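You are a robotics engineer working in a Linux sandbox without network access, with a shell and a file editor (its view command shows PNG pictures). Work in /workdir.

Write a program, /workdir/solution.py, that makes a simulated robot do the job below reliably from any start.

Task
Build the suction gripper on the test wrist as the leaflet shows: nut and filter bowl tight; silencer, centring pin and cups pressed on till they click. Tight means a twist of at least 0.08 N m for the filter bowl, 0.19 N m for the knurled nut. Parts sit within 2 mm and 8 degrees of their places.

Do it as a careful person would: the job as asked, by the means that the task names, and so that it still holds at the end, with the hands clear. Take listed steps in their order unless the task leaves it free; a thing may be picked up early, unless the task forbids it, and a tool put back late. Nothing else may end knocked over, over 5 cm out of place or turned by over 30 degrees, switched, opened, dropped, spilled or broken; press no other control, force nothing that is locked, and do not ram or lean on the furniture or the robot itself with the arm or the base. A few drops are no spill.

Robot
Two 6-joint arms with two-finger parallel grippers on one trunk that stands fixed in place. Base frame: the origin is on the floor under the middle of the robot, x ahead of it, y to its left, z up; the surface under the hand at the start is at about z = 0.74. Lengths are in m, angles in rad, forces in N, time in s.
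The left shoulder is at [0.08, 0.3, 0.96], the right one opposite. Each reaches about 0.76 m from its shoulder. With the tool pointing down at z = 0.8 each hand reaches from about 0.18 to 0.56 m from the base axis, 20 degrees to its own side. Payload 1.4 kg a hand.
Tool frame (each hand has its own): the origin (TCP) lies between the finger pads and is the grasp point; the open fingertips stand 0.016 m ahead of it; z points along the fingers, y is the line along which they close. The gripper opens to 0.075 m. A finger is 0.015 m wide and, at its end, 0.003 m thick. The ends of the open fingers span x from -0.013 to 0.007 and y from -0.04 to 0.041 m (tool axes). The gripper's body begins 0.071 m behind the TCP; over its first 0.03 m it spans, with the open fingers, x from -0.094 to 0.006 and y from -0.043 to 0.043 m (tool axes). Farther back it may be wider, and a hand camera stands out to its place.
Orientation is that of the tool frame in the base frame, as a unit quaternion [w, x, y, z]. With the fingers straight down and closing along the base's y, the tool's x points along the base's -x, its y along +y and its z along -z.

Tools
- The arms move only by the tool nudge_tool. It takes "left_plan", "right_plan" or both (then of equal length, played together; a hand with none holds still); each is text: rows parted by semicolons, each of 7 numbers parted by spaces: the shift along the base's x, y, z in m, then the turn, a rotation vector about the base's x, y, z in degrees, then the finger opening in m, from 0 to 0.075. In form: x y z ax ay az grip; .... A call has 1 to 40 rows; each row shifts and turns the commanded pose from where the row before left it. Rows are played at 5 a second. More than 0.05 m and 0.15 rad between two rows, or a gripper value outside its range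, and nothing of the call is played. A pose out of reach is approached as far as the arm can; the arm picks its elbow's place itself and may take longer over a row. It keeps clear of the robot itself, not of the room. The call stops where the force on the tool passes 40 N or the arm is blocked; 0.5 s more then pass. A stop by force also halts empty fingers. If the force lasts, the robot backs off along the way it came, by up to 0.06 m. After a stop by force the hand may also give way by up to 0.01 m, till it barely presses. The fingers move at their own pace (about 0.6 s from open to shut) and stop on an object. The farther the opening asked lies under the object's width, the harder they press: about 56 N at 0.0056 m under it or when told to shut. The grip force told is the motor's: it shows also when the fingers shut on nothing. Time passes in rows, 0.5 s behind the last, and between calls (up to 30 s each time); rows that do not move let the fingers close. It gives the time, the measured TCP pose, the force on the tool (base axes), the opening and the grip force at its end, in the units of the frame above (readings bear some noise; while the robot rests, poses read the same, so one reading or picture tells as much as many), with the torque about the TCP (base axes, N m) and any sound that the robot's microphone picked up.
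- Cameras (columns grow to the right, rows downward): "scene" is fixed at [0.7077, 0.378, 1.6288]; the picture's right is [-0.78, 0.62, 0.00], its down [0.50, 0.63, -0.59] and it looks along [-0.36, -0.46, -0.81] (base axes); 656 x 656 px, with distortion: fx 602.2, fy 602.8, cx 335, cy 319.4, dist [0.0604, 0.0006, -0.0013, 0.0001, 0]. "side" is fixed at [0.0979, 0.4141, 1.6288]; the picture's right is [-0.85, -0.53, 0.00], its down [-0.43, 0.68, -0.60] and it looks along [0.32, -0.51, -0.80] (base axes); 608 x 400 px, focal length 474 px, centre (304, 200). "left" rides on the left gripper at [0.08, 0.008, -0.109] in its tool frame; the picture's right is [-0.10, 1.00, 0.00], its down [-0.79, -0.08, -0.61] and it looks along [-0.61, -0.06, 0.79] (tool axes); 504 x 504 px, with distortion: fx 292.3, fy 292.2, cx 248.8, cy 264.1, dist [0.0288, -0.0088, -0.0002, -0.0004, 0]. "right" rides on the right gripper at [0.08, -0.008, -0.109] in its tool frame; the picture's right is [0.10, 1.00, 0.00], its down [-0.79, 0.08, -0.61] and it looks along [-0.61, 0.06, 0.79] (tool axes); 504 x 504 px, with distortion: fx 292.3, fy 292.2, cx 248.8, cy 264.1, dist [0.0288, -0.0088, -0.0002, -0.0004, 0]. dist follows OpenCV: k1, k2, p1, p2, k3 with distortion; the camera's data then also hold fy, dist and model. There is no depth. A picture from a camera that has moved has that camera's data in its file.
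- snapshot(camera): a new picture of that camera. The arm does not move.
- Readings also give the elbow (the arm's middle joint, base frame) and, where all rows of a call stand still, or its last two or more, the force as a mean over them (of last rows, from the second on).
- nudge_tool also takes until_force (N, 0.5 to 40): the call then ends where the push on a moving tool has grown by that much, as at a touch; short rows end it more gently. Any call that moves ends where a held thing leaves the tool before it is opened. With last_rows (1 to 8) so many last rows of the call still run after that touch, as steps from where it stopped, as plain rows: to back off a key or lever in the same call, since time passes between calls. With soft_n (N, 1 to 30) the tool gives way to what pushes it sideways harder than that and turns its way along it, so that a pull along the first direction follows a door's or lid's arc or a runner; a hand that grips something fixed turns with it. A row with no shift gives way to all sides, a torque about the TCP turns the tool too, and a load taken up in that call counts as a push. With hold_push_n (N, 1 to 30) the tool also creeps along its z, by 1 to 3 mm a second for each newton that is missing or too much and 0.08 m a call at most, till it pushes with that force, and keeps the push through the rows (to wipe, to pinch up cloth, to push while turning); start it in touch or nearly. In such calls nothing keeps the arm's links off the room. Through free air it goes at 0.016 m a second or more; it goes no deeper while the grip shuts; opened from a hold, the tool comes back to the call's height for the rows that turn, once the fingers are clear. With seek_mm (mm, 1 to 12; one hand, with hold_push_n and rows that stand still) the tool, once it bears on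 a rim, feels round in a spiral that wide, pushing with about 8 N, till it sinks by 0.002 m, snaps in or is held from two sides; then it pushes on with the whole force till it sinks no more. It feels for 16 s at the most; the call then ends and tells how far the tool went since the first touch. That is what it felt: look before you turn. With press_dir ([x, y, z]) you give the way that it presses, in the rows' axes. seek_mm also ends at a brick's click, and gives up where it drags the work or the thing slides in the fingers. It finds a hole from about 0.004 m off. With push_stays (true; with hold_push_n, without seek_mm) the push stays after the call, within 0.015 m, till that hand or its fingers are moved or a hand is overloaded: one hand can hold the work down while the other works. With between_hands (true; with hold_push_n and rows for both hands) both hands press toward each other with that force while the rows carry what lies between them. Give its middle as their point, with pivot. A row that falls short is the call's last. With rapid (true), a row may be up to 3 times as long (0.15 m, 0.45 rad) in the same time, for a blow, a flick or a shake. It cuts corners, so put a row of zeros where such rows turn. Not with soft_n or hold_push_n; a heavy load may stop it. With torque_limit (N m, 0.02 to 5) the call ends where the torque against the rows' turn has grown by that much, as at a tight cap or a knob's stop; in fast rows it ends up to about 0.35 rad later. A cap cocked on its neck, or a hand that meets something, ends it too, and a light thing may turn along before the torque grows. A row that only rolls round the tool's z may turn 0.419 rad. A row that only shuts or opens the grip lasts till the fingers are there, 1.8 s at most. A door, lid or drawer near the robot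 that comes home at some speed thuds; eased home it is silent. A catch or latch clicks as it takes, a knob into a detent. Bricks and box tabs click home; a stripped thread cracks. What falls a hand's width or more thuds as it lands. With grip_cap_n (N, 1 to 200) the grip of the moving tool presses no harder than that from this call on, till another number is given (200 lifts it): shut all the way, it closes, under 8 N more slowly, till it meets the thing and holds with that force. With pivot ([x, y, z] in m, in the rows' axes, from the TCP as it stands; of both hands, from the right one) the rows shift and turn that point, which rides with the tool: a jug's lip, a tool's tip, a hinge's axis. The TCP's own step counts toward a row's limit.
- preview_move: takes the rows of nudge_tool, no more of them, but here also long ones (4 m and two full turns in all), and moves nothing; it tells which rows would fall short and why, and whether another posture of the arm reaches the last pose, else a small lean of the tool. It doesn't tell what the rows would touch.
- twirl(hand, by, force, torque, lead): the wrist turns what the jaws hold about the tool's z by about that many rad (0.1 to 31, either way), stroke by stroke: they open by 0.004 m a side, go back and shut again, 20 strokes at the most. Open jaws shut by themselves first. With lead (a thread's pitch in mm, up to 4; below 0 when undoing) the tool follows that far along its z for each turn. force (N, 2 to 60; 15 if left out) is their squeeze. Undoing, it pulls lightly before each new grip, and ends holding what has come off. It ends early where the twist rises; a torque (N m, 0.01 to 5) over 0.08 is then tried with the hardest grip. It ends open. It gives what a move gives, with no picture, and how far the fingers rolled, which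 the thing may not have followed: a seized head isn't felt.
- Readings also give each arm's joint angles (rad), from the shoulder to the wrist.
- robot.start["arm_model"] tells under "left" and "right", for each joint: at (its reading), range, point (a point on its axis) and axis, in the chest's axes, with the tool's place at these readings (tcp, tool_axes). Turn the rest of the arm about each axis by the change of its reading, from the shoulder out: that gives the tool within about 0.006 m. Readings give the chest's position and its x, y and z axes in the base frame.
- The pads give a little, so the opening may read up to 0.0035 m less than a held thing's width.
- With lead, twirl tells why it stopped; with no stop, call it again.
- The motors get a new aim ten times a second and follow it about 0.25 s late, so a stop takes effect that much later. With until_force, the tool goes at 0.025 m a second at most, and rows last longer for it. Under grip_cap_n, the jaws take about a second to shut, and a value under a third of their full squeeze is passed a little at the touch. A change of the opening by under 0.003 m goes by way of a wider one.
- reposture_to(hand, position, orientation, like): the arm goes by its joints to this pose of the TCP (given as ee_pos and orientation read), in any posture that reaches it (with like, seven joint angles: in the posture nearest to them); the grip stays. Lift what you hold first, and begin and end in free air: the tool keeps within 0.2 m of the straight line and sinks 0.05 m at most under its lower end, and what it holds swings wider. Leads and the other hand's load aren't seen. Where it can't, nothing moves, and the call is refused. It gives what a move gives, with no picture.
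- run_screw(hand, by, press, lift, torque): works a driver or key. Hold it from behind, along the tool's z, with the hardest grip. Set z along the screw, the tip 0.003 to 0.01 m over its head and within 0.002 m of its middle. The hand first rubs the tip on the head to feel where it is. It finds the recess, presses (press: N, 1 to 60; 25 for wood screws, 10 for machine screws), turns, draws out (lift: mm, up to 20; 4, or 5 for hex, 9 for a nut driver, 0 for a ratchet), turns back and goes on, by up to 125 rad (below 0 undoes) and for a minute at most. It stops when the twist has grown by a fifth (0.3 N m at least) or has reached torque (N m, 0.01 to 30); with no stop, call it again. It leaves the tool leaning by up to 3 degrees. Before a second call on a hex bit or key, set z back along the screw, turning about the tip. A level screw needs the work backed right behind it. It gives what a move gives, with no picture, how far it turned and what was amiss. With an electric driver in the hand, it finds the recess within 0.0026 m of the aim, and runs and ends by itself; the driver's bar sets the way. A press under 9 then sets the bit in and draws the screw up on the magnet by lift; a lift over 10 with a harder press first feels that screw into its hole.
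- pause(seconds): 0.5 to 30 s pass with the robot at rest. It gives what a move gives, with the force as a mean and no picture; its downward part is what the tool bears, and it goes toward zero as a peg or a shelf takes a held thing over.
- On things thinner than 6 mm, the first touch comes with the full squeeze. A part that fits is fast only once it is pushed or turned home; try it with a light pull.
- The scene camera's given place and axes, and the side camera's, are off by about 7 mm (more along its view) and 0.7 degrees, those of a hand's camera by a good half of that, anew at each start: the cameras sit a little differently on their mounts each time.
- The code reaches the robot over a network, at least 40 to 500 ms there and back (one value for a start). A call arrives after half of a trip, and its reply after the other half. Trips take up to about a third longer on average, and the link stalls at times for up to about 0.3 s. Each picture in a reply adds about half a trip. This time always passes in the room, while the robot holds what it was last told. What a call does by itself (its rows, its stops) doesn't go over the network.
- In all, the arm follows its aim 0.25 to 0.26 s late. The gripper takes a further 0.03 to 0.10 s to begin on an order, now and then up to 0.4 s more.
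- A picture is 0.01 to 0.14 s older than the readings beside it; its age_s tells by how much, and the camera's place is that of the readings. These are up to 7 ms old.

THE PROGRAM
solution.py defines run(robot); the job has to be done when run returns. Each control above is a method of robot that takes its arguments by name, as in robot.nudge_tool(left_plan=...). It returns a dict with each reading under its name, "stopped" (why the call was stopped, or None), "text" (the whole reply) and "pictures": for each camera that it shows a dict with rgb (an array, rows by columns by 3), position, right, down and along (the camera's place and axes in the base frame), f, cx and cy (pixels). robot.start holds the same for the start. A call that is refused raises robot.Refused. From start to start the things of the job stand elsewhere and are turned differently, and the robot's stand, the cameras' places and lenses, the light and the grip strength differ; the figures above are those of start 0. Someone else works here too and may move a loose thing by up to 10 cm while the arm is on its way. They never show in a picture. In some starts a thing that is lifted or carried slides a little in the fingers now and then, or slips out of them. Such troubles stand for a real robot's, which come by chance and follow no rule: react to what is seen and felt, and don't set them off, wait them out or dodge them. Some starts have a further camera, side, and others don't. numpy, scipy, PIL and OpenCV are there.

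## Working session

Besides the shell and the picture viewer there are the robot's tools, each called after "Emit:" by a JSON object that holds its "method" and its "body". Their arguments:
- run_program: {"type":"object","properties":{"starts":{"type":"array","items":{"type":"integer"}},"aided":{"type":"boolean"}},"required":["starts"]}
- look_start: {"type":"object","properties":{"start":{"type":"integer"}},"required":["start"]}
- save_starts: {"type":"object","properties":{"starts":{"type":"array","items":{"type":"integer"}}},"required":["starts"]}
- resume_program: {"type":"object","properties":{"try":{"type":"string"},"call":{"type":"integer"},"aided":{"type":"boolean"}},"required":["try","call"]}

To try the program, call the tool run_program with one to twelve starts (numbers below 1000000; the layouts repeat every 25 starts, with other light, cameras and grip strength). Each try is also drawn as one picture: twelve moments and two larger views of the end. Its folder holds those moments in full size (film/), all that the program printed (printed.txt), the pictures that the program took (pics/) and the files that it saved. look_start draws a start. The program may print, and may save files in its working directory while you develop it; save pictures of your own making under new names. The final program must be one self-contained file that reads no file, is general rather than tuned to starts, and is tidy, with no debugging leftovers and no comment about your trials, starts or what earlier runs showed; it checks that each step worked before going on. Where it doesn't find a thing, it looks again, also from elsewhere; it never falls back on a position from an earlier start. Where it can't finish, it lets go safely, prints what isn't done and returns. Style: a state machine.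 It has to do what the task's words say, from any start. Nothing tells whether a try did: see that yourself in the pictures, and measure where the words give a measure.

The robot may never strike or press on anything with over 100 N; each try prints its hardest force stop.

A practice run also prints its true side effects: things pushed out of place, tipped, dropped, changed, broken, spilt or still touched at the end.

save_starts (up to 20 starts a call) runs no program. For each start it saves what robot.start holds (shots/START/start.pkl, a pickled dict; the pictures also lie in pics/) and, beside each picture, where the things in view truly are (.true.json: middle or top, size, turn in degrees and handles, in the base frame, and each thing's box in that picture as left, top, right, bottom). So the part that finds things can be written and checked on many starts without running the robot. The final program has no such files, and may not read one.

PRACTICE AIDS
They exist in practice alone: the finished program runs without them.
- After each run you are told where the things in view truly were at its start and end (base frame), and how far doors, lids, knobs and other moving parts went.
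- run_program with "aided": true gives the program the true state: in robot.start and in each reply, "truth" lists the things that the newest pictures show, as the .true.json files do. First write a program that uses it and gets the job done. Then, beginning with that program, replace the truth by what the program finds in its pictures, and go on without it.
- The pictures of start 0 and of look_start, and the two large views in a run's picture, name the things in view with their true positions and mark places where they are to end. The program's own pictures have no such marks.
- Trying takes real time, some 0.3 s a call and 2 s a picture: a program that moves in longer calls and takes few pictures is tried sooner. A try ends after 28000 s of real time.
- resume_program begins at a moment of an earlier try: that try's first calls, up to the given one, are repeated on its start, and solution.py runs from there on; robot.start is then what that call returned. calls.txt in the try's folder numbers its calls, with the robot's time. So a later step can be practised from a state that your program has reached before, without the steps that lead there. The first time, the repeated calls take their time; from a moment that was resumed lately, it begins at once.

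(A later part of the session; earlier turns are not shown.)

```bash
cd /workdir && cat src/00_head.py src/10_frames.py src/20_shape.py src/25_parts.py src/35_search.py
```

```text
import contextlib
import functools
import itertools

import cv2
import numpy as np
from scipy.linalg import block_diag
from scipy.spatial import ConvexHull
from scipy.spatial.transform import Rotation

PIXEL_ORIGIN = 0.5
FAINT_EDGE = 0.05
EDGE_NOISE = 1.0
# ---------------------------------------------------------------- frames

MM = 0.001
DEG = np.pi / 180
UP = np.array([0.0, 0.0, 1.0])
TABLE = 0.74


class Trouble(Exception):
    """A step didn't work out."""


def unit(v):
    return v / np.maximum(np.linalg.norm(v, axis=-1, keepdims=True), 1e-12)


def wrap(angle, period=2 * np.pi):
    return (angle + period / 2) % period - period / 2


def rotation(vector):
    return cv2.Rodrigues(np.array(vector, float))[0]


def rotation_vector(matrix):
    return Rotation.from_matrix(matrix).as_rotvec()


def frame(position=(0, 0, 0), axes=None, yaw=0.0):
    pose = np.eye(4)
    pose[:3, :3] = rotation(UP * yaw) if axes is None else axes
    pose[:3, 3] = position
    return pose


def inverse(pose):
    return frame(-pose[:3, :3].T @ pose[:3, 3], pose[:3, :3].T)


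def apply(pose, points):
    return np.asarray(points) @ pose[:3, :3].T + pose[:3, 3]


def shifted(pose, shift):
    return frame(pose[:3, 3] + shift, pose[:3, :3])


def nudged(pose, step):
    """The pose after a small shift and turn, both in its own axes."""
    return pose @ frame(step[:3], rotation(step[3:]))


def step_between(pose, other):
    relative = inverse(pose) @ other
    return np.r_[relative[:3, 3], rotation_vector(relative[:3, :3])]


def skew(v):
    return np.array([[0, -v[2], v[1]], [v[2], 0, -v[0]], [-v[1], v[0], 0]])


def adjoint(pose):
    """Takes a small step in the pose's own axes to the same step in the outer frame."""
    axes = pose[:3, :3]
    return np.block([[axes, skew(pose[:3, 3]) @ axes], [np.zeros((3, 3)), axes]])


def yaw_of(pose):
    return np.arctan2(pose[1, 0] - pose[0, 1], pose[0, 0] + pose[1, 1])


def lean_of(pose):
    return np.arccos(np.clip(pose[2, 2], -1, 1))


def stands(pose):
    return pose[2, 2] > 0.95


def spread(shift, turn):
    """Covariance of a small step, from deviations in mm and degrees."""
    return np.diag(np.r_[np.broadcast_to(shift, 3) * MM, np.broadcast_to(turn, 3) * DEG] ** 2)


def in_own_axes(pose, covariance):
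    """The covariance of a step in the outer frame's axes, in those of the pose."""
    axes = np.kron(np.eye(2), pose[:3, :3])
    return axes.T @ covariance @ axes


def about(point, covariance):
    """The covariance of a step whose turns go round the point instead of the origin."""
    return adjoint(frame(point)) @ covariance @ adjoint(frame(point)).T

# ---------------------------------------------------------------- solid models

FACES = 20


def circle(radius, at=(0, 0), count=None, start=0.0, sweep=2 * np.pi):
    count = count or int(np.clip(5 * radius, 14, 80))
    angles = start + sweep * (np.arange(count) + 0.5) / count
    return np.c_[np.cos(angles), np.sin(angles)] * radius + at


def rounded_box(half_x, half_y, radius):
    corners = [(1, 1), (-1, 1), (-1, -1), (1, -1)]
    angles = np.linspace(0, np.pi / 2, 4)
    return np.vstack([np.c_[np.cos(angles + k * np.pi / 2), np.sin(angles + k * np.pi / 2)] * radius
                      + (sx * (half_x - radius), sy * (half_y - radius))
                      for k, (sx, sy) in enumerate(corners)])


def at_height(points, z):
    return np.c_[points, np.full(len(points), float(z))]


class Shape:
    """The edges that a body shows and the convex lumps that it hides things with. Built in mm."""

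    def __init__(self, contrast=1.0):
        self.edges, self.walls, self.lumps, self.corners, self.contrast = [], [], [], [], contrast

    def edge(self, points, tangents, weight=1.0):
        self.edges.append(np.c_[points * MM, unit(tangents), np.full(len(points), weight)])
        return self

    def line(self, a, b, weight=1.0, pitch=2.0):
        a, b = np.array(a, float), np.array(b, float)
        count = max(1, int(round(np.linalg.norm(b - a) / pitch)))
        along = (np.arange(count)[:, None] + 0.5) / count
        return self.edge(a + along * (b - a), np.tile(b - a, (count, 1)), weight)

    def ring(self, radius, z, at=(0, 0), weight=1.0):
        points = circle(radius, at)
        return self.edge(at_height(points, z), np.cross(UP, at_height(points - at, 0)), weight)

    def outline(self, polygon, z, weight=1.0):
        for a, b in zip(at_height(polygon, z), np.roll(at_height(polygon, z), -1, axis=0)):
            self.line(a, b, weight)
        return self

    def lump(self, points):
        planes = ConvexHull(points).equations
        planes = planes[np.unique(planes.round(3) + 0.0, axis=0, return_index=True)[1]]
        self.lumps.append(np.resize(planes * (1, 1, 1, MM), (FACES, 4)))
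        self.corners.append(np.asarray(points) * MM)
        return self

    def prism(self, polygon, low, high):
        return self.lump(np.vstack([at_height(polygon, low), at_height(polygon, high)]))

    def turned(self, profile, at=(0, 0), weight=1.0):
        """A body of revolution from (radius, height[, weight of its ring]) corners, bottom up."""
        for corner in profile:
            if corner[2:] != (0,):
                self.ring(corner[0], corner[1], at, weight * (corner[2:] or (1,))[0])
        for (r0, z0, *_), (r1, z1, *_) in zip(profile, profile[1:]):
            if z1 - z0 > 0.2:
                count = max(1, int(round((z1 - z0) / 1.3)))
                along = (np.arange(count) + 0.5) / count
                self.walls += [(at[0] * MM, at[1] * MM, (r0 + s * (r1 - r0)) * MM, (z0 + s * (z1 - z0)) * MM,
                                (r1 - r0) / (z1 - z0), weight) for s in along]
                self.lump(np.vstack([at_height(circle(r0, at, 16), z0), at_height(circle(r1, at, 16), z1)]))
        return self

    def done(self):
        self.edges = np.vstack(self.edges) if self.edges else np.zeros((0, 7))
        self.walls = np.array(self.walls).reshape(-1, 6)
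        self.lumps = np.array(self.lumps)
        self.pieces, self.corners = self.corners, np.vstack(self.corners)
        self.middle = (self.corners.min(0) + self.corners.max(0)) / 2
        self.size = np.linalg.norm(self.corners - self.middle, axis=1).max()
        self.height = self.corners[:, 2].max()
        self.radius = np.linalg.norm(self.corners[:, :2], axis=1).max()
        sides = [self.walls[::3, [0, 1, 3]] + self.walls[::3, 2:3] * (x, y, 0) for x, y in circle(1, count=6)]
        self.skin = np.vstack([self.edges[::3, :3]] + sides)
        return self

    def outline_from(self, eye):
        """Edge points, their tangents and weights, with the round walls' contours as seen from eye."""
        centre, radius, z, slope, weight = self.walls[:, :2], *self.walls[:, 2:].T
        toward = eye[:2] - centre
        cosine = (radius + slope * (eye[2] - z)) / np.maximum(np.linalg.norm(toward, axis=1), 1e-9)
        rows = [self.edges]
        for side in (-1, 1):
            angle = np.arctan2(toward[:, 1], toward[:, 0]) + side * np.arccos(np.clip(cosine, -1, 1))
            out = np.c_[np.cos(angle), np.sin(angle)]
            rows.append(np.c_[centre + out * radius[:, None], z, unit(np.c_[out * slope[:, None], np.ones(len(z))]),
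                              weight * (np.abs(cosine) < 0.98)])
        rows = np.vstack(rows)
        return rows[:, :3], rows[:, 3:6], rows[:, 6]

    def hides(self, eye, points, margin):
        """Which points the body, grown by margin, hides from eye."""
        hidden = np.zeros(len(points), bool)
        rays = points - eye
        along = np.clip(rays @ (self.middle - eye) / (rays ** 2).sum(1), 0, 1)
        near = np.linalg.norm(eye + along[:, None] * rays - self.middle, axis=1) < self.size + max(margin, 0)
        if near.any():
            start = (self.lumps[..., :3] @ eye + self.lumps[..., 3] - margin)[..., None]
            rate = self.lumps[..., :3] @ rays[near].T
            crossing = -start / np.where(np.abs(rate) < 1e-12, 1e-12, rate)
            enter = np.where(rate <= -1e-12, crossing, 0).max(1)
            leave = np.where(rate > -1e-12, crossing, 1).min(1)
            hidden[near] = (enter < leave).any(0)
        return hidden

    def distance(self, points):
        """About how far the points lie outside the body."""
        return (self.lumps[..., :3] @ points.T + self.lumps[..., 3:]).max(1).min(0)

# ---------------------------------------------------------------- the parts, the fixtures and the hand

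MAT = 1.2
DOWNWARD = np.diag([-1.0, 1.0, -1.0])
SQUARE = np.array([(1, 1), (-1, 1), (-1, -1), (1, -1)])
STEM_PLACES = 25.46 * SQUARE
COUPLING_PINS = [(-20, 0), (14, 0)]
EJECTOR_PINS = [(0, -12), (0, 12)]
FILTER_PLACE, NOZZLE_PLACE, DOWEL_PLACE = (-56, 0), (56, 0), (0, -20)


def wrist_shape(foot):
    plate = SQUARE * (55, 49.85)
    shape = Shape().outline(plate, 7.6).outline(plate, foot, 0.5).prism(plate, 0, 7.6)
    for corner in SQUARE * (47, 41.9):
        shape.turned([(3.9, 7.6, 0), (3.9, 10.9)], corner)
    shape.turned([(33, 7.6), (33, 14.6, 0), (35.1, 14.6), (35.1, 22.8), (35.1, 46.3), (31.4, 46.3, 0), (31.4, 55)])
    shape.turned([(3.93, 55), (3.93, 112.4), (3.93, 142.4, 0), (3.1, 145.2)])
    return shape.turned([(2.83, 55), (2.83, 62.7)], DOWEL_PLACE)


def rack_shape(foot):
    shape = Shape().outline(SQUARE * (100, 17), 15).prism(SQUARE * (100, 17), 0, 16)
    shape.outline(SQUARE * (113, 18), 3, 0.5).prism(SQUARE * (115, 18), 0, 7)
    for k in range(-2, 3):
        shape.ring(5.2, 15, (40 * k, 0), 2)
    return shape


def board_shape(foot):
    """The leaflet's board, which leans back on a stand."""
    low, halfway, top = (np.array([(-211, 0, 2), (211, 0, 2)]) + np.array([0, 0.5, 0.866]) * h for h in (0, 200, 310))
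    shape = Shape().line(*low, pitch=3).line(low[0], halfway[0], pitch=3).line(low[1], halfway[1], pitch=3)
    return shape.lump(np.vstack([low, top, low * (1, 1, 0), top * (1, 1, 0)]))


def coupling_shape(foot):
    shape = Shape().turned([(27.8, foot), (27.8, 12)]).ring(4, 12).ring(3, 12, DOWEL_PLACE)
    for place in COUPLING_PINS:
        shape.turned([(3, 12), (3, 19)], place)
    return shape


def ejector_shape(foot):
    outline = rounded_box(72, 18, 7.9)
    shape = Shape().outline(outline, 22).outline(outline, foot, 0.5).prism(outline, 0, 22)
    shape.ring(3.9, 22).ring(5.9, 22, NOZZLE_PLACE)
    for place in COUPLING_PINS:
        shape.ring(2.95, 22, place)
    for place in EJECTOR_PINS:
        shape.turned([(2.5, 22), (2.5, 29)], place)
    return shape.turned([(11, 22), (11, 27.5), (2.75, 27.5), (2.75, 43.8)], FILTER_PLACE)


def cross_shape(foot, height, bore):
    arc = np.linspace(-np.pi / 4, 3 * np.pi / 4, 11)
    arm = np.vstack([(21.1, 6.96), np.c_[np.cos(arc), np.sin(arc)] * 10 + STEM_PLACES[0], (6.96, 21.1)])
    arms = [arm @ rotation(UP * k * np.pi / 2)[:2, :2].T for k in range(4)]
    shape = Shape().outline(np.vstack(arms), height).outline(np.vstack(arms), foot, 0.5).ring(4, height)
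    shape.prism(np.vstack([arm[[0, -1]] for arm in arms]), 0, height)
    for arm, place in zip(arms, STEM_PLACES):
        shape.prism(arm[[0, 1, 3, 5, 7, 9, 11, 12]], 0, height).ring(bore, height, place)
    return shape


def manifold_shape(foot):
    return cross_shape(foot, 12, 4.9).ring(2.5, 12, EJECTOR_PINS[0]).ring(2.5, 12, EJECTOR_PINS[1])


def round_shape(profile, top_bore=0.0, mouth=0.0, contrast=1.0):
    def build(foot):
        shape = Shape(contrast).turned([(profile[0][0], foot)] + profile)
        if top_bore:
            shape.ring(top_bore, profile[-1][1])
        return shape.ring(mouth, 0, weight=np.clip(12 / mouth, 1, 2.5)) if mouth and not foot else shape
    return build


class Kind:
    """A sort of thing: its model, a point of telling colour, where the pads take it (width, heights), after what turn
    it looks the same (period) and after what turn it can be gripped again (square).

    A round one may also lie on its side, at some leans, or stand on its head, where the pads take it at the height
    given as inverted. Leaning by its sway, it falls back on its foot.
    """

    def __init__(self, name, build, colour, mark, width=0, heights=(), period=0.0, count=1, square=0.0, weight=0.0,
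                 leans=(90,), inverted=None):
        self.name, self.period, self.count, self.square, self.weight = name, period, count, square, weight
        self.standing, self.shape = build(MAT).done(), build(0).done()
        self.colour, self.mark = colour, np.array(mark) * MM
        self.width, self.heights = width * MM, np.array(heights) * MM
        self.flip, self.inverted = frame(UP * self.shape.height, DOWNWARD), inverted and inverted * MM
        self.rests, self.sway = [np.eye(4)], 0.0
        if not period:
            self.rests += [grounded(self.shape, frame(axes=rotation((0, lean * DEG, 0)))) for lean in leans]
            self.rests += [self.flip] * bool(inverted)
            self.sway = np.arctan2(self.shape.walls[0, 2], self.shape.height / 2) / 2

    def settled(self, pose):
        """The pose in which it comes to rest from this one over the table."""
        sinking = min((lean_of(rest) - lean_of(pose) for rest in self.rests), key=abs)
        axes = rotation(unit(np.cross(UP, pose[:3, 2])) * sinking) @ pose[:3, :3]
        return grounded(self.shape, frame(pose[:3, 3], axes))


def grounded(shape, pose):
    return shifted(pose, -UP * apply(pose, shape.corners)[:, 2].min())


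WRIST = Kind("test wrist", wrist_shape, "steel", (0, 0, 55), period=2 * np.pi)
RACK = Kind("rack", rack_shape, "steel", (0, 0, 15), period=np.pi)
BOARD = Kind("leaflet", board_shape, "white", (0, 0, 2), period=2 * np.pi)
COUPLING = Kind("coupling", coupling_shape, "red", (0, 10, 12), 56, [4.5, 2.5, 6.5], 2 * np.pi, weight=1.0)
EJECTOR = Kind("ejector body", ejector_shape, "brass", (-56, 0, 27.5), 36, [6, 11], 2 * np.pi, square=np.pi, weight=3.3)
MANIFOLD = Kind("manifold", manifold_shape, "black", (0, 0, 12), 42.2, [6.3], np.pi, square=np.pi / 2, weight=1.0)
KEEPER = Kind("keeper plate", lambda foot: cross_shape(foot, 8, 6), "brass", (0, 0, 8), 42.2, [1.8], np.pi / 2,
              square=np.pi / 2, weight=1.0)
ELEMENT = Kind("filter element", round_shape([(7.5, 20)], 2.9, 2.9), "white", (0, 0, 9), 15, [6, 11])
CARTRIDGE = Kind("nozzle cartridge", round_shape([(5.5, 24.2, 0), (5.7, 24.2, 2), (5.7, 29.2, 0), (5.3, 29.8)]),
                 "green", (0, 0, 27.5), 11.4, [18])
BOWL = Kind("filter bowl", round_shape([(14.3, 32.7)], mouth=12.3, contrast=0.6), "clear", (0, 0, 16), 28.6, [14],
            inverted=8)
SILENCER = Kind("silencer", round_shape([(9.65, 27.9)], mouth=6.3), "black", (0, 0, 14), 19.3, [11], inverted=6)
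STEM = Kind("cup stem", round_shape([(4.6, 10.5, 0), (7.8, 10.5, 0.5), (7.8, 13.6), (5.95, 13.6, 0), (5.95, 35),
                                     (3.46, 35, 0), (3.46, 44.3)]), "steel", (0, 0, 22), 12, [21], count=4, leans=[95])
NUT = Kind("knurled nut", round_shape([(8.5, 10.8, 0), (12, 10.8), (12, 22)], 4, 4.4), "brass", (0, 0, 11), 24, [10],
           inverted=2)
PIN = Kind("centring pin", round_shape([(7.4, 12.2), (3, 12.2, 0), (3, 20.4, 0), (0.9, 24)], mouth=4.3), "white",
           (0, 0, 9), 14.8, [2.5, 6], leans=[90, 117])
CUP = Kind("suction cup", round_shape([(8, 9.1, 0), (13, 12.4), (9.7, 16, 0), (13.85, 22.4)], mouth=3.5), "blue",
           (0, 0, 14), 27, [8], count=4, leans=[67, 76], inverted=2)
PLAIN_TUBES = {BOWL: 12.3 * MM, SILENCER: 6.3 * MM}
FIXTURES, FACING = [WRIST, RACK, BOARD], -np.pi / 2
PARTS = [COUPLING, EJECTOR, ELEMENT, CARTRIDGE, BOWL, SILENCER, MANIFOLD, STEM, KEEPER, NUT, PIN, CUP]

FINGER_Z = np.array([16, 12, 7, 1, -6, -14, -24, -36, -48, -61.5])
FINGER_FAR = np.array([-4.4, -8.2, -12.7, -17.9, -22.3, -27.5, -33.8, -41.7, -64, -92])
FINGER_NEAR = np.interp(FINGER_Z, [0, 16], [8.3, 6.1])
FINGER_THICK = np.array([2.6, 3, 3.3, 3.6, 4.7, 6.2, 10.5, 15.5, 20.5, 27])


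@functools.lru_cache(64)
def hand_shape(opening, camera=True):
    """The gripper in the tool frame, for an opening in mm."""
    shape = Shape()
    far, near = np.c_[FINGER_FAR, 0 * FINGER_Z, FINGER_Z], np.c_[FINGER_NEAR, FINGER_THICK, FINGER_Z]
    corners = np.stack([far, far + near * (0, 1, 0), near, near * (1, 0, 1)], 1)
    for side in (-1, 1):
        outline = (np.vstack([far[7::-1], near[0] * (1, 0, 1), near[:9]]) + (0, opening / 2, 0)) * (1, side, 1)
        for a, b in zip(outline, outline[1:]):
            shape.line(a, b, pitch=1.5)
        for rows in ([0, 3, 5], [5, 9]):
            shape.lump((corners[rows].reshape(-1, 3) + (0, opening / 2, 0)) * (1, side, 1))
    shape.prism(SQUARE * (51, 46) + (-44, 0), -190, FINGER_Z[-1])
    if camera:
        shape.prism(SQUARE * (21, 20) + (86, 0), -138, -100).prism(SQUARE * (35, 12) + (35, 0), -130, -104)
    return shape.done()
# ---------------------------------------------------------------- searching a picture

def colours(picture, mat):
    """Masks of the parts' colours, judged against the colour of the mat."""
    light = cv2.GaussianBlur(np.log(picture.rgb.astype(np.float32) + 12), (0, 0), 1.0)
    light -= np.median(light[::2, ::2][mat | (mat.sum() < 200)], axis=0)
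    red, green, blue = np.moveaxis(light, 2, 0)
    bright, warm, greenish = (red + green + blue) / 3, red - blue, green - (red + blue) / 2
    plain = (warm > -0.25) & (warm < 0.5) & (np.abs(greenish) < 0.12)
    return {"red": (warm > 0.4) & (greenish < 0.04), "brass": (warm > 0.4) & (greenish > 0.1 * warm),
            "green": (warm > -0.25) & (warm < 0.45) & (greenish > 0.14), "blue": warm < -0.28,
            "black": plain & (bright < -0.4), "white": plain & (warm > 0.08) & (bright > -0.25),
            "clear": plain & (bright > -0.3), "steel": plain, "mat": plain & (warm < 0.07) & (bright > -0.6)}


def right_way_round(picture, kind, pose):
    """How much (-1 to 1) the shade in a plain tube's mouth speaks for this pose in the camera, not for its reverse."""
    def shade(end):
        eye = inverse(end)[:3, 3]
        if kind is not BOWL and eye[2] > 0:
            return max(0.06, 0.25 * facing ** 2)
        sweep, inward = 1.8 if kind is BOWL else 2 * np.pi, np.arctan2(*(-np.sign(eye[2]) * eye[1::-1]))
        arc = at_height(circle(PLAIN_TUBES[kind], count=20, start=inward - sweep / 2, sweep=sweep), 0)
        outside, inside = picture.sample(picture.project(apply(end, [1.28 * arc, 0.66 * arc]))).mean(2)
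        return np.median(outside - inside)

    facing = abs(unit(inverse(pose)[:3, 3] - kind.shape.middle)[2])
    return np.clip((shade(pose) - shade(pose @ kind.flip)) / 0.06, -1, 1) * (facing > 0.4)


class Template:
    """The edges to look for when a thing rests in some way, about the point that has its telling colour."""

    def __init__(self, kind, rest):
        self.kind, self.rest, self.mark = kind, rest, apply(rest, kind.mark)
        self.upright = abs(rest[2, 2]) > 0.99
        self.shape = kind.standing if rest[2, 2] > 0.99 else kind.shape
        self.round = self.upright and not kind.period
        eye = apply(inverse(rest), self.mark + ((-0.17, 0, 0.23) if self.round else UP))
        points, tangents, weights = self.shape.outline_from(eye)
        keep = np.flatnonzero((weights > 0.5) & ~self.shape.hides(eye, points, -0.15 * MM))
        self.edges = np.float32([apply(rest, points[keep]) - self.mark, tangents[keep] @ rest[:3, :3].T])
        self.few = self.edges[:, np.linspace(0, len(keep) - 1, 48 if self.upright else 32).astype(int)]
        reach = np.linalg.norm(self.edges[0, :, :2], axis=1).max()
        self.coarse = int(reach > 0.035)
        turns = (FACING - 10 * DEG, FACING + 12 * DEG) if kind in FIXTURES else (0, kind.period or 2 * np.pi)
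        self.turns = np.arange(*turns, (6 if self.coarse else 4) * MM / reach)


@functools.lru_cache(None)
def templates_of(kind):
    return [Template(kind, rest) for rest in kind.rests]


class Search:
    """Looks for things on a region of the table, up to some distance, where the known ones leave a picture free.

    view is the table's pose in the camera, and doubt its covariance.
    """

    def __init__(self, picture, view, doubt, screens, region, distance):
        self.picture, self.view, self.doubt, self.screens = picture, view, doubt, screens
        self.region, self.distance, self.eye = region, distance, inverse(view)[:3, 3]
        self.free = ~picture.silhouette(screens, 2)
        fixtures = [body for body in screens if body[0] in (WRIST.standing, RACK.standing)]
        edges = picture.edges * (self.free | picture.silhouette(fixtures, 2))[..., None]
        self.edges = [cv2.GaussianBlur(edges, (0, 0), blur) for blur in (0.8, 2.0)]
        near = cv2.GaussianBlur(np.dstack([edges, np.hypot(edges[..., 0], edges[..., 1])])[::2, ::2], (0, 0), 3.5)
        self.busy = near[..., 2] - np.hypot(near[..., 0], near[..., 1]) > 0.012
        pixels = np.stack(np.meshgrid(*map(np.arange, picture.extent)), -1)[::2, ::2]
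        self.rays = (picture.rays(pixels) @ view[:3, :3]).reshape(*pixels.shape[:2], 3)
        self.colours = colours(picture, self.free[::2, ::2] & self.spots(0.0)[1])
        self.busy &= cv2.blur(np.float32(self.colours["mat"] | ~self.free)[::2, ::2], (35, 35)) > 0.2

    def spots(self, height):
        """Where every other pixel's ray comes down to the height, and whether that is to be searched."""
        lengths = (height - self.eye[2]) / np.minimum(self.rays[..., 2], -1e-3)
        spots = self.eye + self.rays * lengths[..., None]
        return spots, self.region(spots[..., 0], spots[..., 1]) & (lengths < self.distance)

    def scores(self, edges, origins, axes, coarse=0):
        """How well edge points and their tangents meet the picture, for each of many poses in the camera."""
        points, tangents = edges[:, None] @ np.float32(axes).reshape(-1, 3, 3).swapaxes(1, 2)
        points = np.float32(origins).reshape(-1, 1, 3) + points
        x, y = (tangents[..., k] * points[..., 2] - tangents[..., 2] * points[..., k] for k in (0, 1))
        seen = cv2.remap(self.edges[coarse], self.picture.project(points), None, cv2.INTER_LINEAR)
        met = (seen[..., 0] * (y * y - x * x) - seen[..., 1] * 2 * x * y) / (x * x + y * y + 1e-12)
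        return np.maximum(met, -0.2).mean(1)

    def propose(self, template):
        """The likeliest poses on the table."""
        spots, seeds = self.spots(template.mark[2])
        if template.kind not in FIXTURES:
            seeds &= (self.colours[template.kind.colour] & self.free)[::2, ::2] & (self.busy | bool(template.coarse))
        if template.coarse:
            seeds[1::2], seeds[:, 1::2] = False, False
        elif not template.upright:
            seeds &= np.indices(seeds.shape).sum(0) % 2 == 0
        spots, found = spots[seeds][::seeds.sum() // 20000 + 1], []
        if not len(spots):
            return found
        yaws = np.array([np.arctan2(*(spots - self.eye).T[1::-1])] if template.round else template.turns[:, None])
        scores = np.array([self.scores(template.few, apply(self.view, spots), self.view[:3, :3] @ turn_about(2, yaw),
                                       template.coarse) for yaw in yaws])
        yaws, scores = np.broadcast_to(yaws, scores.shape)[scores.argmax(0), np.arange(len(spots))], scores.max(0)
        least = (0.21 - 0.06 * template.coarse) * template.shape.contrast
        while len(found) <= template.kind.count and scores.max() > least:
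            k = scores.argmax()
            found.append(frame(spots[k], yaw=yaws[k]))
            scores[np.linalg.norm(spots - spots[k], axis=1) < 0.012 + 0.02 * template.coarse] = 0
        return [pose @ frame(yaw=turn) @ frame(-template.mark) @ template.rest
                for pose in found for turn in ((0.0,) if template.upright else (0.0, np.pi))]

    def best_turn(self, template, pose):
        """The pose in the camera turned about its own axis to where its holes and pins fit best."""
        turns = np.arange(0, template.kind.period, 2 * DEG)
        edges = template.edges + np.float32([template.mark, (0, 0, 0)])[:, None]
        scores = self.scores(edges, pose[:3, 3], pose[:3, :3] @ turn_about(2, turns))
        return pose @ frame(yaw=turns[scores.argmax()])

    def on_mat(self, cover):
        """How much of what lies round a patch of the picture is mat."""
        ring = (cv2.dilate(np.uint8(cover), disc(10)) > cv2.dilate(np.uint8(cover), disc(3))) & self.free
        return (self.colours["mat"] & ring).sum() / max(ring.sum(), 1)


class Find:
    """A proposal, fitted to the picture. Its merit tells how well it explains that."""

    def __init__(self, search, template, pose):
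        self.kind, picture, model = template.kind, search.picture, [(template.shape, np.eye(4))]
        middle, guess = template.shape.middle * UP, search.view @ pose
        tilt = 1 if template.upright else 11 if self.kind is STEM else 4
        errors = about(middle, in_own_axes(pose, spread((12, 12, 2), (tilt, tilt, 6))))
        errors += adjoint(inverse(pose)) @ search.doubt @ adjoint(inverse(pose)).T
        widths = (4, 3, 2, 1.3, 0.9) if template.coarse else (2.5, 1.6, 1.2, 0.9)
        fit = Fit(picture, model, guess, errors, search.screens, widths=widths)
        if self.kind in (COUPLING, MANIFOLD):
            fit = Fit(picture, model, search.best_turn(template, fit.pose), errors, search.screens, widths=(1.3, 0.9))
        eye = inverse(fit.pose)[:3, 3]
        points, _, weights = template.shape.outline_from(eye)
        shown = fit.count / weights[~template.shape.hides(eye, points, -0.15 * MM)].sum()
        self.cover = picture.silhouette([(template.shape, fit.pose)])
        self.merit = (fit.support + fit.weakest) / 2 * min(1, shown + 0.15) * (search.on_mat(self.cover) > 0.25)
        fitted = inverse(search.view) @ fit.pose
        axes = rotation(UP * yaw_of(fitted @ inverse(pose))) @ pose[:3, :3] if template.upright else fitted[:3, :3]
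        ray = apply(fitted, middle) - search.eye
        self.fitted = fit.pose
        self.pose = frame(search.eye + ray * (apply(pose, middle) - search.eye)[2] / ray[2] - axes @ middle, axes)
```

```bash
cd /workdir && cat src/30_picture.py src/50_world.py
```

```text
# ---------------------------------------------------------------- pictures and model fitting

def disc(radius):
    return cv2.getStructuringElement(cv2.MORPH_ELLIPSE, (2 * radius + 1,) * 2)


class Picture:
    """One camera picture. Points are given in the camera's frame: right, down, along."""

    def __init__(self, data):
        self.rgb = np.asarray(data["rgb"])
        self.pose = frame(data["position"], Rotation.from_matrix(
            np.array([data["right"], data["down"], data["along"]], float).T).as_matrix())
        self.focal = np.float32([data["f"], data.get("fy", data["f"])])
        self.centre = np.float32([data["cx"], data["cy"]]) - PIXEL_ORIGIN
        self.dist = np.float32(data.get("dist", np.zeros(5)))
        self.extent = np.array(self.rgb.shape[1::-1])
        light = np.log(self.rgb.astype(np.float32) + 25)
        self.tones = cv2.GaussianBlur(cv2.transform(light, 2 * np.eye(3) - 1 / 3), (0, 0), 0.6)

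    def edges(self):
        """How much each pixel looks like an edge, times the cosine and sine of twice its normal's angle."""
        gx, gy = (cv2.Sobel(self.tones, cv2.CV_32F, *order, scale=1 / 8) for order in ((1, 0), (0, 1)))
        xx, xy, yy = (cv2.transform(product, np.ones((1, 3))) for product in (gx * gx, gx * gy, gy * gy))
        return np.dstack([xx - yy, 2 * xy]) / (xx + yy + FAINT_EDGE ** 2)[..., None]

    def edge_maps(self):
        """For each of eight directions, how much each pixel looks like an edge with that normal."""
        maps = [cv2.transform(self.edges, np.array([[np.cos(a), np.sin(a)]])) for a in np.arange(8) * np.pi / 4]
        return [cv2.GaussianBlur(np.maximum(edges, -0.3), (0, 0), 0.8) for edges in maps]

    def project(self, points):
        depth = np.maximum(points[..., 2], 1e-3)
        x, y = points[..., 0] / depth, points[..., 1] / depth
        k1, k2, p1, p2, k3 = self.dist
        r2 = np.minimum(x * x + y * y, 3)
        gain = 1 + r2 * (k1 + r2 * (k2 + r2 * k3)) + 2 * p1 * y + 2 * p2 * x
        return np.stack([(x * gain + p2 * r2) * self.focal[0] + self.centre[0],
                         (y * gain + p1 * r2) * self.focal[1] + self.centre[1]], -1)

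    def rays(self, pixels):
        matrix = np.array([[self.focal[0], 0, self.centre[0]], [0, self.focal[1], self.centre[1]], [0, 0, 1]])
        flat = cv2.undistortPoints(np.array(pixels, float).reshape(-1, 1, 2), matrix, self.dist).reshape(-1, 2)
        return unit(np.c_[flat, np.ones(len(flat))])

    def shows(self, points, border=3):
        pixels = self.project(points)
        return (points[..., 2] > 0.02) & (pixels > border).all(-1) & (pixels < self.extent - 1 - border).all(-1)

    def silhouette(self, bodies, grow=0):
        """The pixels that bodies (shape, pose in the camera) cover."""
        mask = np.zeros(self.rgb.shape[:2], np.uint8)
        for shape, pose in bodies:
            for points in (apply(pose, piece) for piece in shape.pieces):
                if points[:, 2].min() > 0.005:
                    cv2.fillConvexPoly(mask, cv2.convexHull(np.int32(self.project(points) * 8)), 1, shift=3)
        return cv2.dilate(mask, disc(grow)) > 0

    def sample(self, pixels, image=None):
        pixels = pixels.astype(np.float32)
        return cv2.remap(self.tones if image is None else image, pixels[..., 0], pixels[..., 1],
                         cv2.INTER_CUBIC, borderMode=cv2.BORDER_REPLICATE)

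    def contrast(self, pixels, normals, offsets):
        """How fast the colour changes across each edge point, at evenly spaced offsets along its normal."""
        pitch = offsets[1] - offsets[0]
        offsets = np.r_[offsets[0] - pitch, offsets, offsets[-1] + pitch]
        line = pixels[:, None] + offsets[None, :, None] * normals[:, None]
        along = normals[:, None, ::-1] * (1, -1)
        tones = sum(self.sample(line + k * along) for k in (-1, 0, 1)) / 3
        return np.linalg.norm(tones[:, 2:] - tones[:, :-2], axis=2) / (2 * pitch)


def may_hide(shape, place, other, pose):
    """Whether the balls round two bodies in a camera's frame overlap in its picture."""
    middles = np.array([apply(place, shape.middle), apply(pose, other.middle)])
    sizes = np.arcsin(np.minimum((np.array([shape.size, other.size]) + 0.01) / np.linalg.norm(middles, axis=1), 1))
    return sizes.max() > 1.5 or np.dot(*unit(middles)) > np.cos(sizes.sum())


def visible_edges(picture, pose, bodies, screens=()):
    """Edge points of bodies (shape, pose in the model) that show with the model at pose in the camera.

    screens are further bodies (shape, pose in the camera) that may stand in the way.
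    """
    eye = inverse(pose)[:3, 3]
    rows = []
    for shape, place in bodies:
        points, tangents, weights = shape.outline_from(apply(inverse(place), eye))
        rows.append(np.c_[apply(place, points), tangents @ place[:3, :3].T, weights])
    rows = np.vstack(rows)
    keep = (rows[:, 6] > 0) & picture.shows(apply(pose, rows[:, :3]))
    covers = [(shape, place, -0.15 * MM) for shape, place in bodies]
    covers += [(shape, inverse(pose) @ place, 0.8 * MM) for shape, place in screens]
    for shape, place, margin in covers:
        back = inverse(place)
        keep[keep] = ~shape.hides(apply(back, eye), apply(back, rows[keep, :3]), margin)
    return rows[:, :3], rows[:, 3:6], rows[:, 6] * keep


def edge_pixels(picture, pose, points, tangents):
    pixels = picture.project(apply(pose, points))
    along = unit(picture.project(apply(pose, points + 0.1 * MM * tangents)) - pixels)
    return pixels, along[:, ::-1] * (1, -1)


def nearest_edges(picture, pixels, normals, width, faint):
    """Offset of the likeliest colour edge near each pixel, and how far it can be trusted (0 to 1)."""
    offsets = np.arange(-np.ceil(2.5 * width + 1), np.ceil(2.5 * width + 1) + 0.1, 0.5)
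    contrast = picture.contrast(pixels, normals, offsets)
    inner = contrast[:, 1:-1]
    peak = (inner >= contrast[:, :-2]) & (inner > contrast[:, 2:])
    strength = inner ** 2 / (inner ** 2 + faint ** 2)
    score = peak * strength * inner ** 0.3 * np.exp(-0.5 * (offsets[1:-1] / (1.3 * width)) ** 2)
    best, row = score.argmax(1), np.arange(len(pixels))
    before, here, after = (contrast[row, best + k] for k in range(3))
    fraction = np.clip((before - after) / np.minimum(2 * (before - 2 * here + after), -1e-9), -0.5, 0.5)
    return offsets[best + 1] + 0.5 * fraction, (peak * strength)[row, best]


def shift_scores(picture, pixels, normals, weights, reach):
    """How well the edge points fit the picture for each whole shift of up to reach pixels."""
    scores = np.zeros((2 * reach + 1, 2 * reach + 1), np.float32)
    bins = np.round(np.arctan2(normals[:, 1], normals[:, 0]) * 8 / np.pi).astype(int) % 8
    for (u, v), k, weight in zip(np.round(pixels).astype(int) - reach, bins, weights):
        patch = picture.edge_maps[k][max(v, 0):max(v + len(scores), 0), max(u, 0):max(u + len(scores), 0)]
        scores[max(-v, 0):, max(-u, 0):][:patch.shape[0], :patch.shape[1]] += np.float32(weight) * patch
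    return scores / max(weights.sum(), 1e-9)


def pixel_rates(picture, pose, points):
    """How the pixels of the model's points move with a small step of the model: (n, 2, 6)."""
    seen = apply(pose, points)
    pixels = picture.project(seen)
    rates = np.stack([picture.project(seen + 1e-5 * axis) - pixels for axis in pose[:3, :3].T], -1) / 1e-5
    return np.concatenate([rates, np.cross(points[:, None], rates)], -1)


class Fit:
    """A model's pose in a camera, refined on the picture's edges from a guess of known covariance.

    support is the share of its edges that the picture bears out, weakest that share in the worst direction.
    """

    def __init__(self, picture, bodies, guess, covariance, screens=(), start=None, widths=(2.5, 1.5, 1.0, 0.7)):
        prior = np.linalg.inv(covariance)
        self.pose = guess if start is None else start
        self.info, self.covariance = np.zeros((6, 6)), covariance
        self.support, self.weakest, self.count = 0.0, 0.0, 0.0
        screens = [(shape, place) for shape, place in screens if may_hide(shape, place, bodies[0][0], self.pose)]
        for width in widths:
            points, tangents, weights = visible_edges(picture, self.pose, bodies, screens)
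            points, tangents, weights = (a[weights > 0] for a in (points, tangents, weights))
            if len(points) < 8:
                break
            pixels, normals = edge_pixels(picture, self.pose, points, tangents)
            offsets, trust = nearest_edges(picture, pixels, normals, width, FAINT_EDGE * bodies[0][0].contrast)
            rates = np.einsum("ni,nij->nj", normals, pixel_rates(picture, self.pose, points))
            pull = step_between(self.pose, guess)
            step = np.zeros(6)
            for _ in range(5):
                agree = 1 / (1 + ((offsets - rates @ step) / (0.7 * width)) ** 2) ** 1.5
                weight = weights * trust * agree / max(EDGE_NOISE, width) ** 2
                self.info = rates.T @ (weight[:, None] * rates)
                step = np.linalg.solve(self.info + prior, rates.T @ (weight * offsets) + prior @ pull)
            self.pose = nudged(self.pose, step)
            self.covariance = np.linalg.inv(self.info + prior)
            self.count = weights.sum()
            self.support = (weights * trust * agree).sum() / self.count
            met, asked = (normals.T * weights * trust * agree) @ normals, (normals.T * weights) @ normals + np.eye(2)
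            self.weakest = np.linalg.eigvals(np.linalg.solve(asked, met)).real.min()
        miss = step_between(self.pose, guess)
        self.surprise = miss @ prior @ miss


def likely_starts(picture, bodies, guess, covariance, screens=(), most=2):
    """Poses near the guess at which the model's edges best meet the picture's: a grid over the steps that change the
    model's look, and for each of them all the shifts of the whole."""
    points, tangents, weights = visible_edges(picture, guess, bodies, screens)
    keep = np.flatnonzero(weights > 0)
    if len(keep) < 8:
        return [guess]
    keep = keep[::len(keep) // 200 + 1]
    pixels, normals = edge_pixels(picture, guess, points[keep], tangents[keep])
    rates, weights = pixel_rates(picture, guess, points[keep]), weights[keep]
    rate = np.average(rates, axis=0, weights=weights)
    blur = rate @ covariance @ rate.T + 0.5 * np.eye(2)
    gain = covariance @ rate.T @ np.linalg.inv(blur)
    rest = np.linalg.cholesky(covariance - gain @ rate @ covariance)
    _, warps, ways = np.linalg.svd(np.einsum("ni,nij->nj", normals, rates) @ rest / np.sqrt(len(keep)), False)
    counts = np.minimum(warps[:3] * 1.2, 3).astype(int)
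    grids = [np.linspace(-2.4, 2.4, 2 * count + 1) * (count > 0) for count in counts]
    reach = int(np.clip(3.5 * np.sqrt(blur.diagonal().max()), 4, 70))
    shifts = np.stack(np.meshgrid(*[np.arange(-reach, reach + 1)] * 2), -1)
    far = np.einsum("...i,ij,...j", shifts, np.linalg.inv(blur), shifts).astype(np.float32)
    steps, scores = [], []
    for amounts in sorted(itertools.product(*grids), key=np.linalg.norm)[:45]:
        steps.append(rest @ ways[:3].T @ amounts)
        scores.append(shift_scores(picture, pixels + rates @ steps[-1], normals, weights, reach)
                      - 0.005 * (far + float(np.dot(amounts, amounts))))
    best, scores = np.argmax(scores, axis=0), np.max(scores, axis=0)
    peaks = np.flatnonzero(scores == cv2.dilate(scores, np.ones((5, 5))))
    peaks = peaks[np.argsort(-scores.flat[peaks])[:most]]
    return [nudged(guess, steps[best.flat[k]] + gain @ shifts.reshape(-1, 2)[k]) for k in peaks]


def find(picture, bodies, guess, covariance, screens=(), most=2):
    """The best fit near the guess. If the nearest edges give a poor one, farther ones are tried."""
    starts, fits = likely_starts(picture, bodies, guess, covariance, screens, most), []
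    for widths in ((2, 1.3, 1, 0.8), (4, 3, 2, 1.3, 1, 0.8)):
        fits += [Fit(picture, bodies, guess, covariance, screens, start, widths) for start in starts]
        best = max(fits, key=lambda fit: fit.support - 0.002 * fit.surprise)
        if best.support > 0.5:
            break
    return best
# ---------------------------------------------------------------- the world model

FIT_FLOOR = spread(0.12, 0.15)
SIZE_ERROR, MODEL_ERROR, MODEL_SWING = 0.001, 0.003, 0.6 * MM


def depth_error(shape, pose, angle):
    """The step along the line of sight that makes a shape at this pose in a camera look smaller by an angle."""
    ray = shape.middle - inverse(pose)[:3, 3]
    return np.r_[ray * np.linalg.norm(ray) * angle / shape.size, 0, 0, 0]


class World:
    """One Kalman filter over the errors of both arms, of their cameras and of every known thing's pose."""

    def __init__(self):
        self.covariance = np.zeros((0, 0))
        self.nodes = []
        self.table = Body(self, None, None, frame(UP * TABLE), spread((0, 0, 2), 0))

    def join(self, node, covariance):
        node.states = slice(len(self.covariance), len(self.covariance) + len(covariance))
        self.covariance = block_diag(self.covariance, covariance)
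        self.nodes.append(node)

    def things(self):
        return [node for node in self.nodes if getattr(node, "kind", None) and node.known]

    def relation(self, body, viewer):
        """The body's pose as seen from the viewer, and how the filter's states move it."""
        pose = body.pose
        return inverse(viewer.pose) @ pose, adjoint(inverse(pose)) @ (body.rates() - viewer.rates())

    def expect(self, body, viewer):
        """The body's pose in a camera, and the covariance with which a fit will scatter round it."""
        pose, rates = self.relation(body, viewer)
        depth = depth_error(body.shape, pose, SIZE_ERROR)
        return pose, rates @ self.covariance @ rates.T + FIT_FLOOR + np.outer(depth, depth)

    def learn(self, body, viewer, fit, trusted=True):
        """Takes in a fit that began from what expect gave. If it isn't trusted, it corrects that body alone."""
        pose, rates = self.relation(body, viewer)
        before = self.expect(body, viewer)[1]
        gain = self.covariance @ rates.T @ np.linalg.inv(before)
        spared = (1 - self.own(body).sum(0)) * (not trusted)
        self.correct(gain @ step_between(pose, fit.pose) * (1 - spared),
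                     gain @ (before - fit.covariance) @ gain.T * (1 - np.outer(spared, spared)))

    def measure(self, rates, miss, noise):
        """Takes in that some mix of the states is off by miss."""
        gain = self.covariance @ rates.T @ np.linalg.inv(rates @ self.covariance @ rates.T + noise)
        self.correct(gain @ miss, gain @ rates @ self.covariance)

    def correct(self, step, certainty):
        self.covariance = self.covariance - (certainty + certainty.T) / 2
        for node in self.nodes:
            node.correct(step[node.states])

    def transform(self, node, rates, noise):
        """Makes the node's errors a mix of the present states, plus fresh noise."""
        self.covariance[node.states] = rates @ self.covariance
        self.covariance[:, node.states] = self.covariance @ rates.T
        self.covariance[node.states, node.states] += noise

    def own(self, node):
        return np.eye(node.states.stop - node.states.start, len(self.covariance), node.states.start)


class Body:
    """A frame that rides on a parent: the table, a hand or the test wrist."""

    def __init__(self, world, kind, parent, local, covariance):
        self.world, self.kind, self.parent, self.local = world, kind, parent, local
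        self.known, self.sure, self.seat = True, False, None
        self.hits, self.visits, self.relays, self.merit, self.right_way = 0, 0, 0, 0.0, 1.0
        world.join(self, covariance)

    @property
    def pose(self):
        return self.parent.pose @ self.local if self.parent else self.local

    @property
    def shape(self):
        standing = self.kind is RACK or self.parent is self.world.table and self.local[2, 2] > 0.99
        return self.kind.standing if standing else self.kind.shape

    def rates(self):
        rates = self.parent.rates() if self.parent else np.zeros((6, len(self.world.covariance)))
        rates[:, self.states] += adjoint(self.pose)
        return rates

    def correct(self, step):
        self.local = nudged(self.local, step)

    def hand_over(self, parent, noise):
        """From now on the body rides on another parent."""
        self.local, rates = self.world.relation(self, parent)
        self.parent = parent
        self.world.transform(self, rates, noise)

    def put(self, parent, local, covariance):
        """Forgets what was known of the body's pose."""
        self.parent, self.local, self.known = parent, local, True
        self.world.transform(self, 0 * self.world.own(self), covariance)

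    def doubt(self, noise):
        self.world.covariance[self.states, self.states] += noise


class Semblance(Body):
    """Where a held part seems to be: its model's small faults shift it alike in every picture from that hand."""

    def __init__(self, world):
        super().__init__(world, None, None, np.eye(4), np.zeros((6, 6)))

    @property
    def shape(self):
        return self.parent.shape

    def follow(self, part, camera):
        shape = part.shape
        depth = depth_error(shape, inverse(camera.pose) @ part.pose, MODEL_ERROR)
        swing = np.r_[0, 0, 0, part.local[1, :3]] * MODEL_SWING / shape.size
        self.put(part, np.eye(4), np.outer(depth, depth) + about(shape.middle, np.outer(swing, swing)))


class Hand:
    """The true tool frame. The arm's stand is a little off, and each joint lies off its reading by an offset, a slack
    that changes as it moves, play that trails its last motion or follows the hand's weight, and sag."""

    SLACK = np.array([0.08, 0.08, 0.08, 0.07, 0.07, 0.08]) * DEG
    USUAL = np.array([[0, 0.35, 0.1, 0, 0, 0.5], [0] * 6, [-0.11, -0.02, -0.01, -0.07, -0.08, -0.09],
                      [0, 0, 0, 0.03, 0.16, 0], [0, 0.33, 0, 0.34, 0.6, 0]]) * DEG
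    DOUBT = np.array([[0.8, 0.4, 0.6, 2.6, 2.1, 2.8], SLACK / DEG, [0.04, 0.03, 0.03, 0.04, 0.04, 0.05],
                      [0, 0, 0, 0.05, 0.05, 0], [0, 0.2, 0.15, 0.2, 0.25, 0]]) * DEG
    PLAY = 0.004

    def __init__(self, world, chain, joints):
        self.world, self.chain, self.joints = world, chain, TOOL_DOWN
        self.errors, self.play, self.shape = self.USUAL.copy(), np.zeros(6), None
        self.stand = Body(world, None, None, frame(chain.root, rotation((0, -0.85 * DEG, 0))),
                          spread((10, 2.5, 3), (0.2, 0.35, 0.01)))
        world.join(self, np.diag(self.DOUBT.ravel() ** 2))
        self.correct(np.zeros(self.errors.size))
        tool = frame(self.pose[:3, 3])
        world.measure((adjoint(inverse(tool)) @ self.rates())[:3], chain.pose(TOOL_DOWN)[:3, 3] - tool[:3, 3],
                      np.eye(3) * (4 * MM) ** 2)
        self.move(joints)

    def causes(self, joints, play):
        pose, points, directions = self.chain.forward(joints)
        levers = -np.cross(directions, apply(pose, (-0.04, 0, -0.1)) - points)[:, 2]
        return np.array([np.ones(6), np.ones(6), play, np.tanh(levers / 0.01), levers / (1, 0.4, 0.3, 0.1, 0.1, 1)])

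    def play_after(self, joints):
        return np.clip(self.play + 2 * (joints - self.joints) / self.PLAY, -1, 1)

    def bend(self, joints):
        """How far the joints will lie off their readings once they have gone straight to these."""
        return (self.causes(joints, self.play_after(joints)) * self.errors).sum(0)

    def poses_at(self, joints):
        """About where the tool is for each of many readings."""
        return self.askew @ self.chain.pose(joints + self.bent)

    def solve(self, poses):
        """About what readings belong to each of many tool poses, and the room that they leave."""
        return self.chain.solve(inverse(self.askew) @ poses, self.bent)

    def joints_for(self, pose):
        exact = self.chain.solve(inverse(self.askew) @ pose)[0]
        return exact - self.bend(exact - self.bend(exact - self.bent))

    def move(self, joints):
        keep = np.ones(self.errors.shape)
        keep[1] = np.exp(-np.abs(joints - self.joints).sum() - 10 * np.minimum(np.abs(joints - self.joints), 0.01))
        noise = np.zeros(self.errors.shape)
        noise[1] = (1 - keep[1] ** 2) * self.SLACK ** 2
        self.world.transform(self, keep.reshape(-1, 1) * self.world.own(self), np.diag(noise.ravel()))
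        self.play, self.joints, self.errors = self.play_after(joints), joints, self.errors * keep
        self.correct(np.zeros(self.errors.size))

    def strain(self, amount):
        """Forgets the slack: a load has bent the arm, or has let it go."""
        keep, noise = np.ones(self.errors.shape), np.zeros(self.errors.shape)
        keep[1], noise[1] = 0, (amount * self.SLACK) ** 2
        self.world.transform(self, keep.reshape(-1, 1) * self.world.own(self), np.diag(noise.ravel()))
        self.correct((self.errors * (keep - 1)).ravel())

    def rates(self):
        twists = adjoint(self.askew) @ self.chain.rates(self.joints + self.bent, np.zeros(3))
        rates = self.stand.rates()
        rates[:, self.states] = np.hstack([twists * cause for cause in self.causes(self.joints, self.play)])
        return rates

    def correct(self, step):
        self.errors = self.errors + step.reshape(self.errors.shape)
        self.askew, self.bent = self.stand.pose @ frame(-self.chain.root), self.bend(self.joints)
        self.pose = self.poses_at(self.joints)
```

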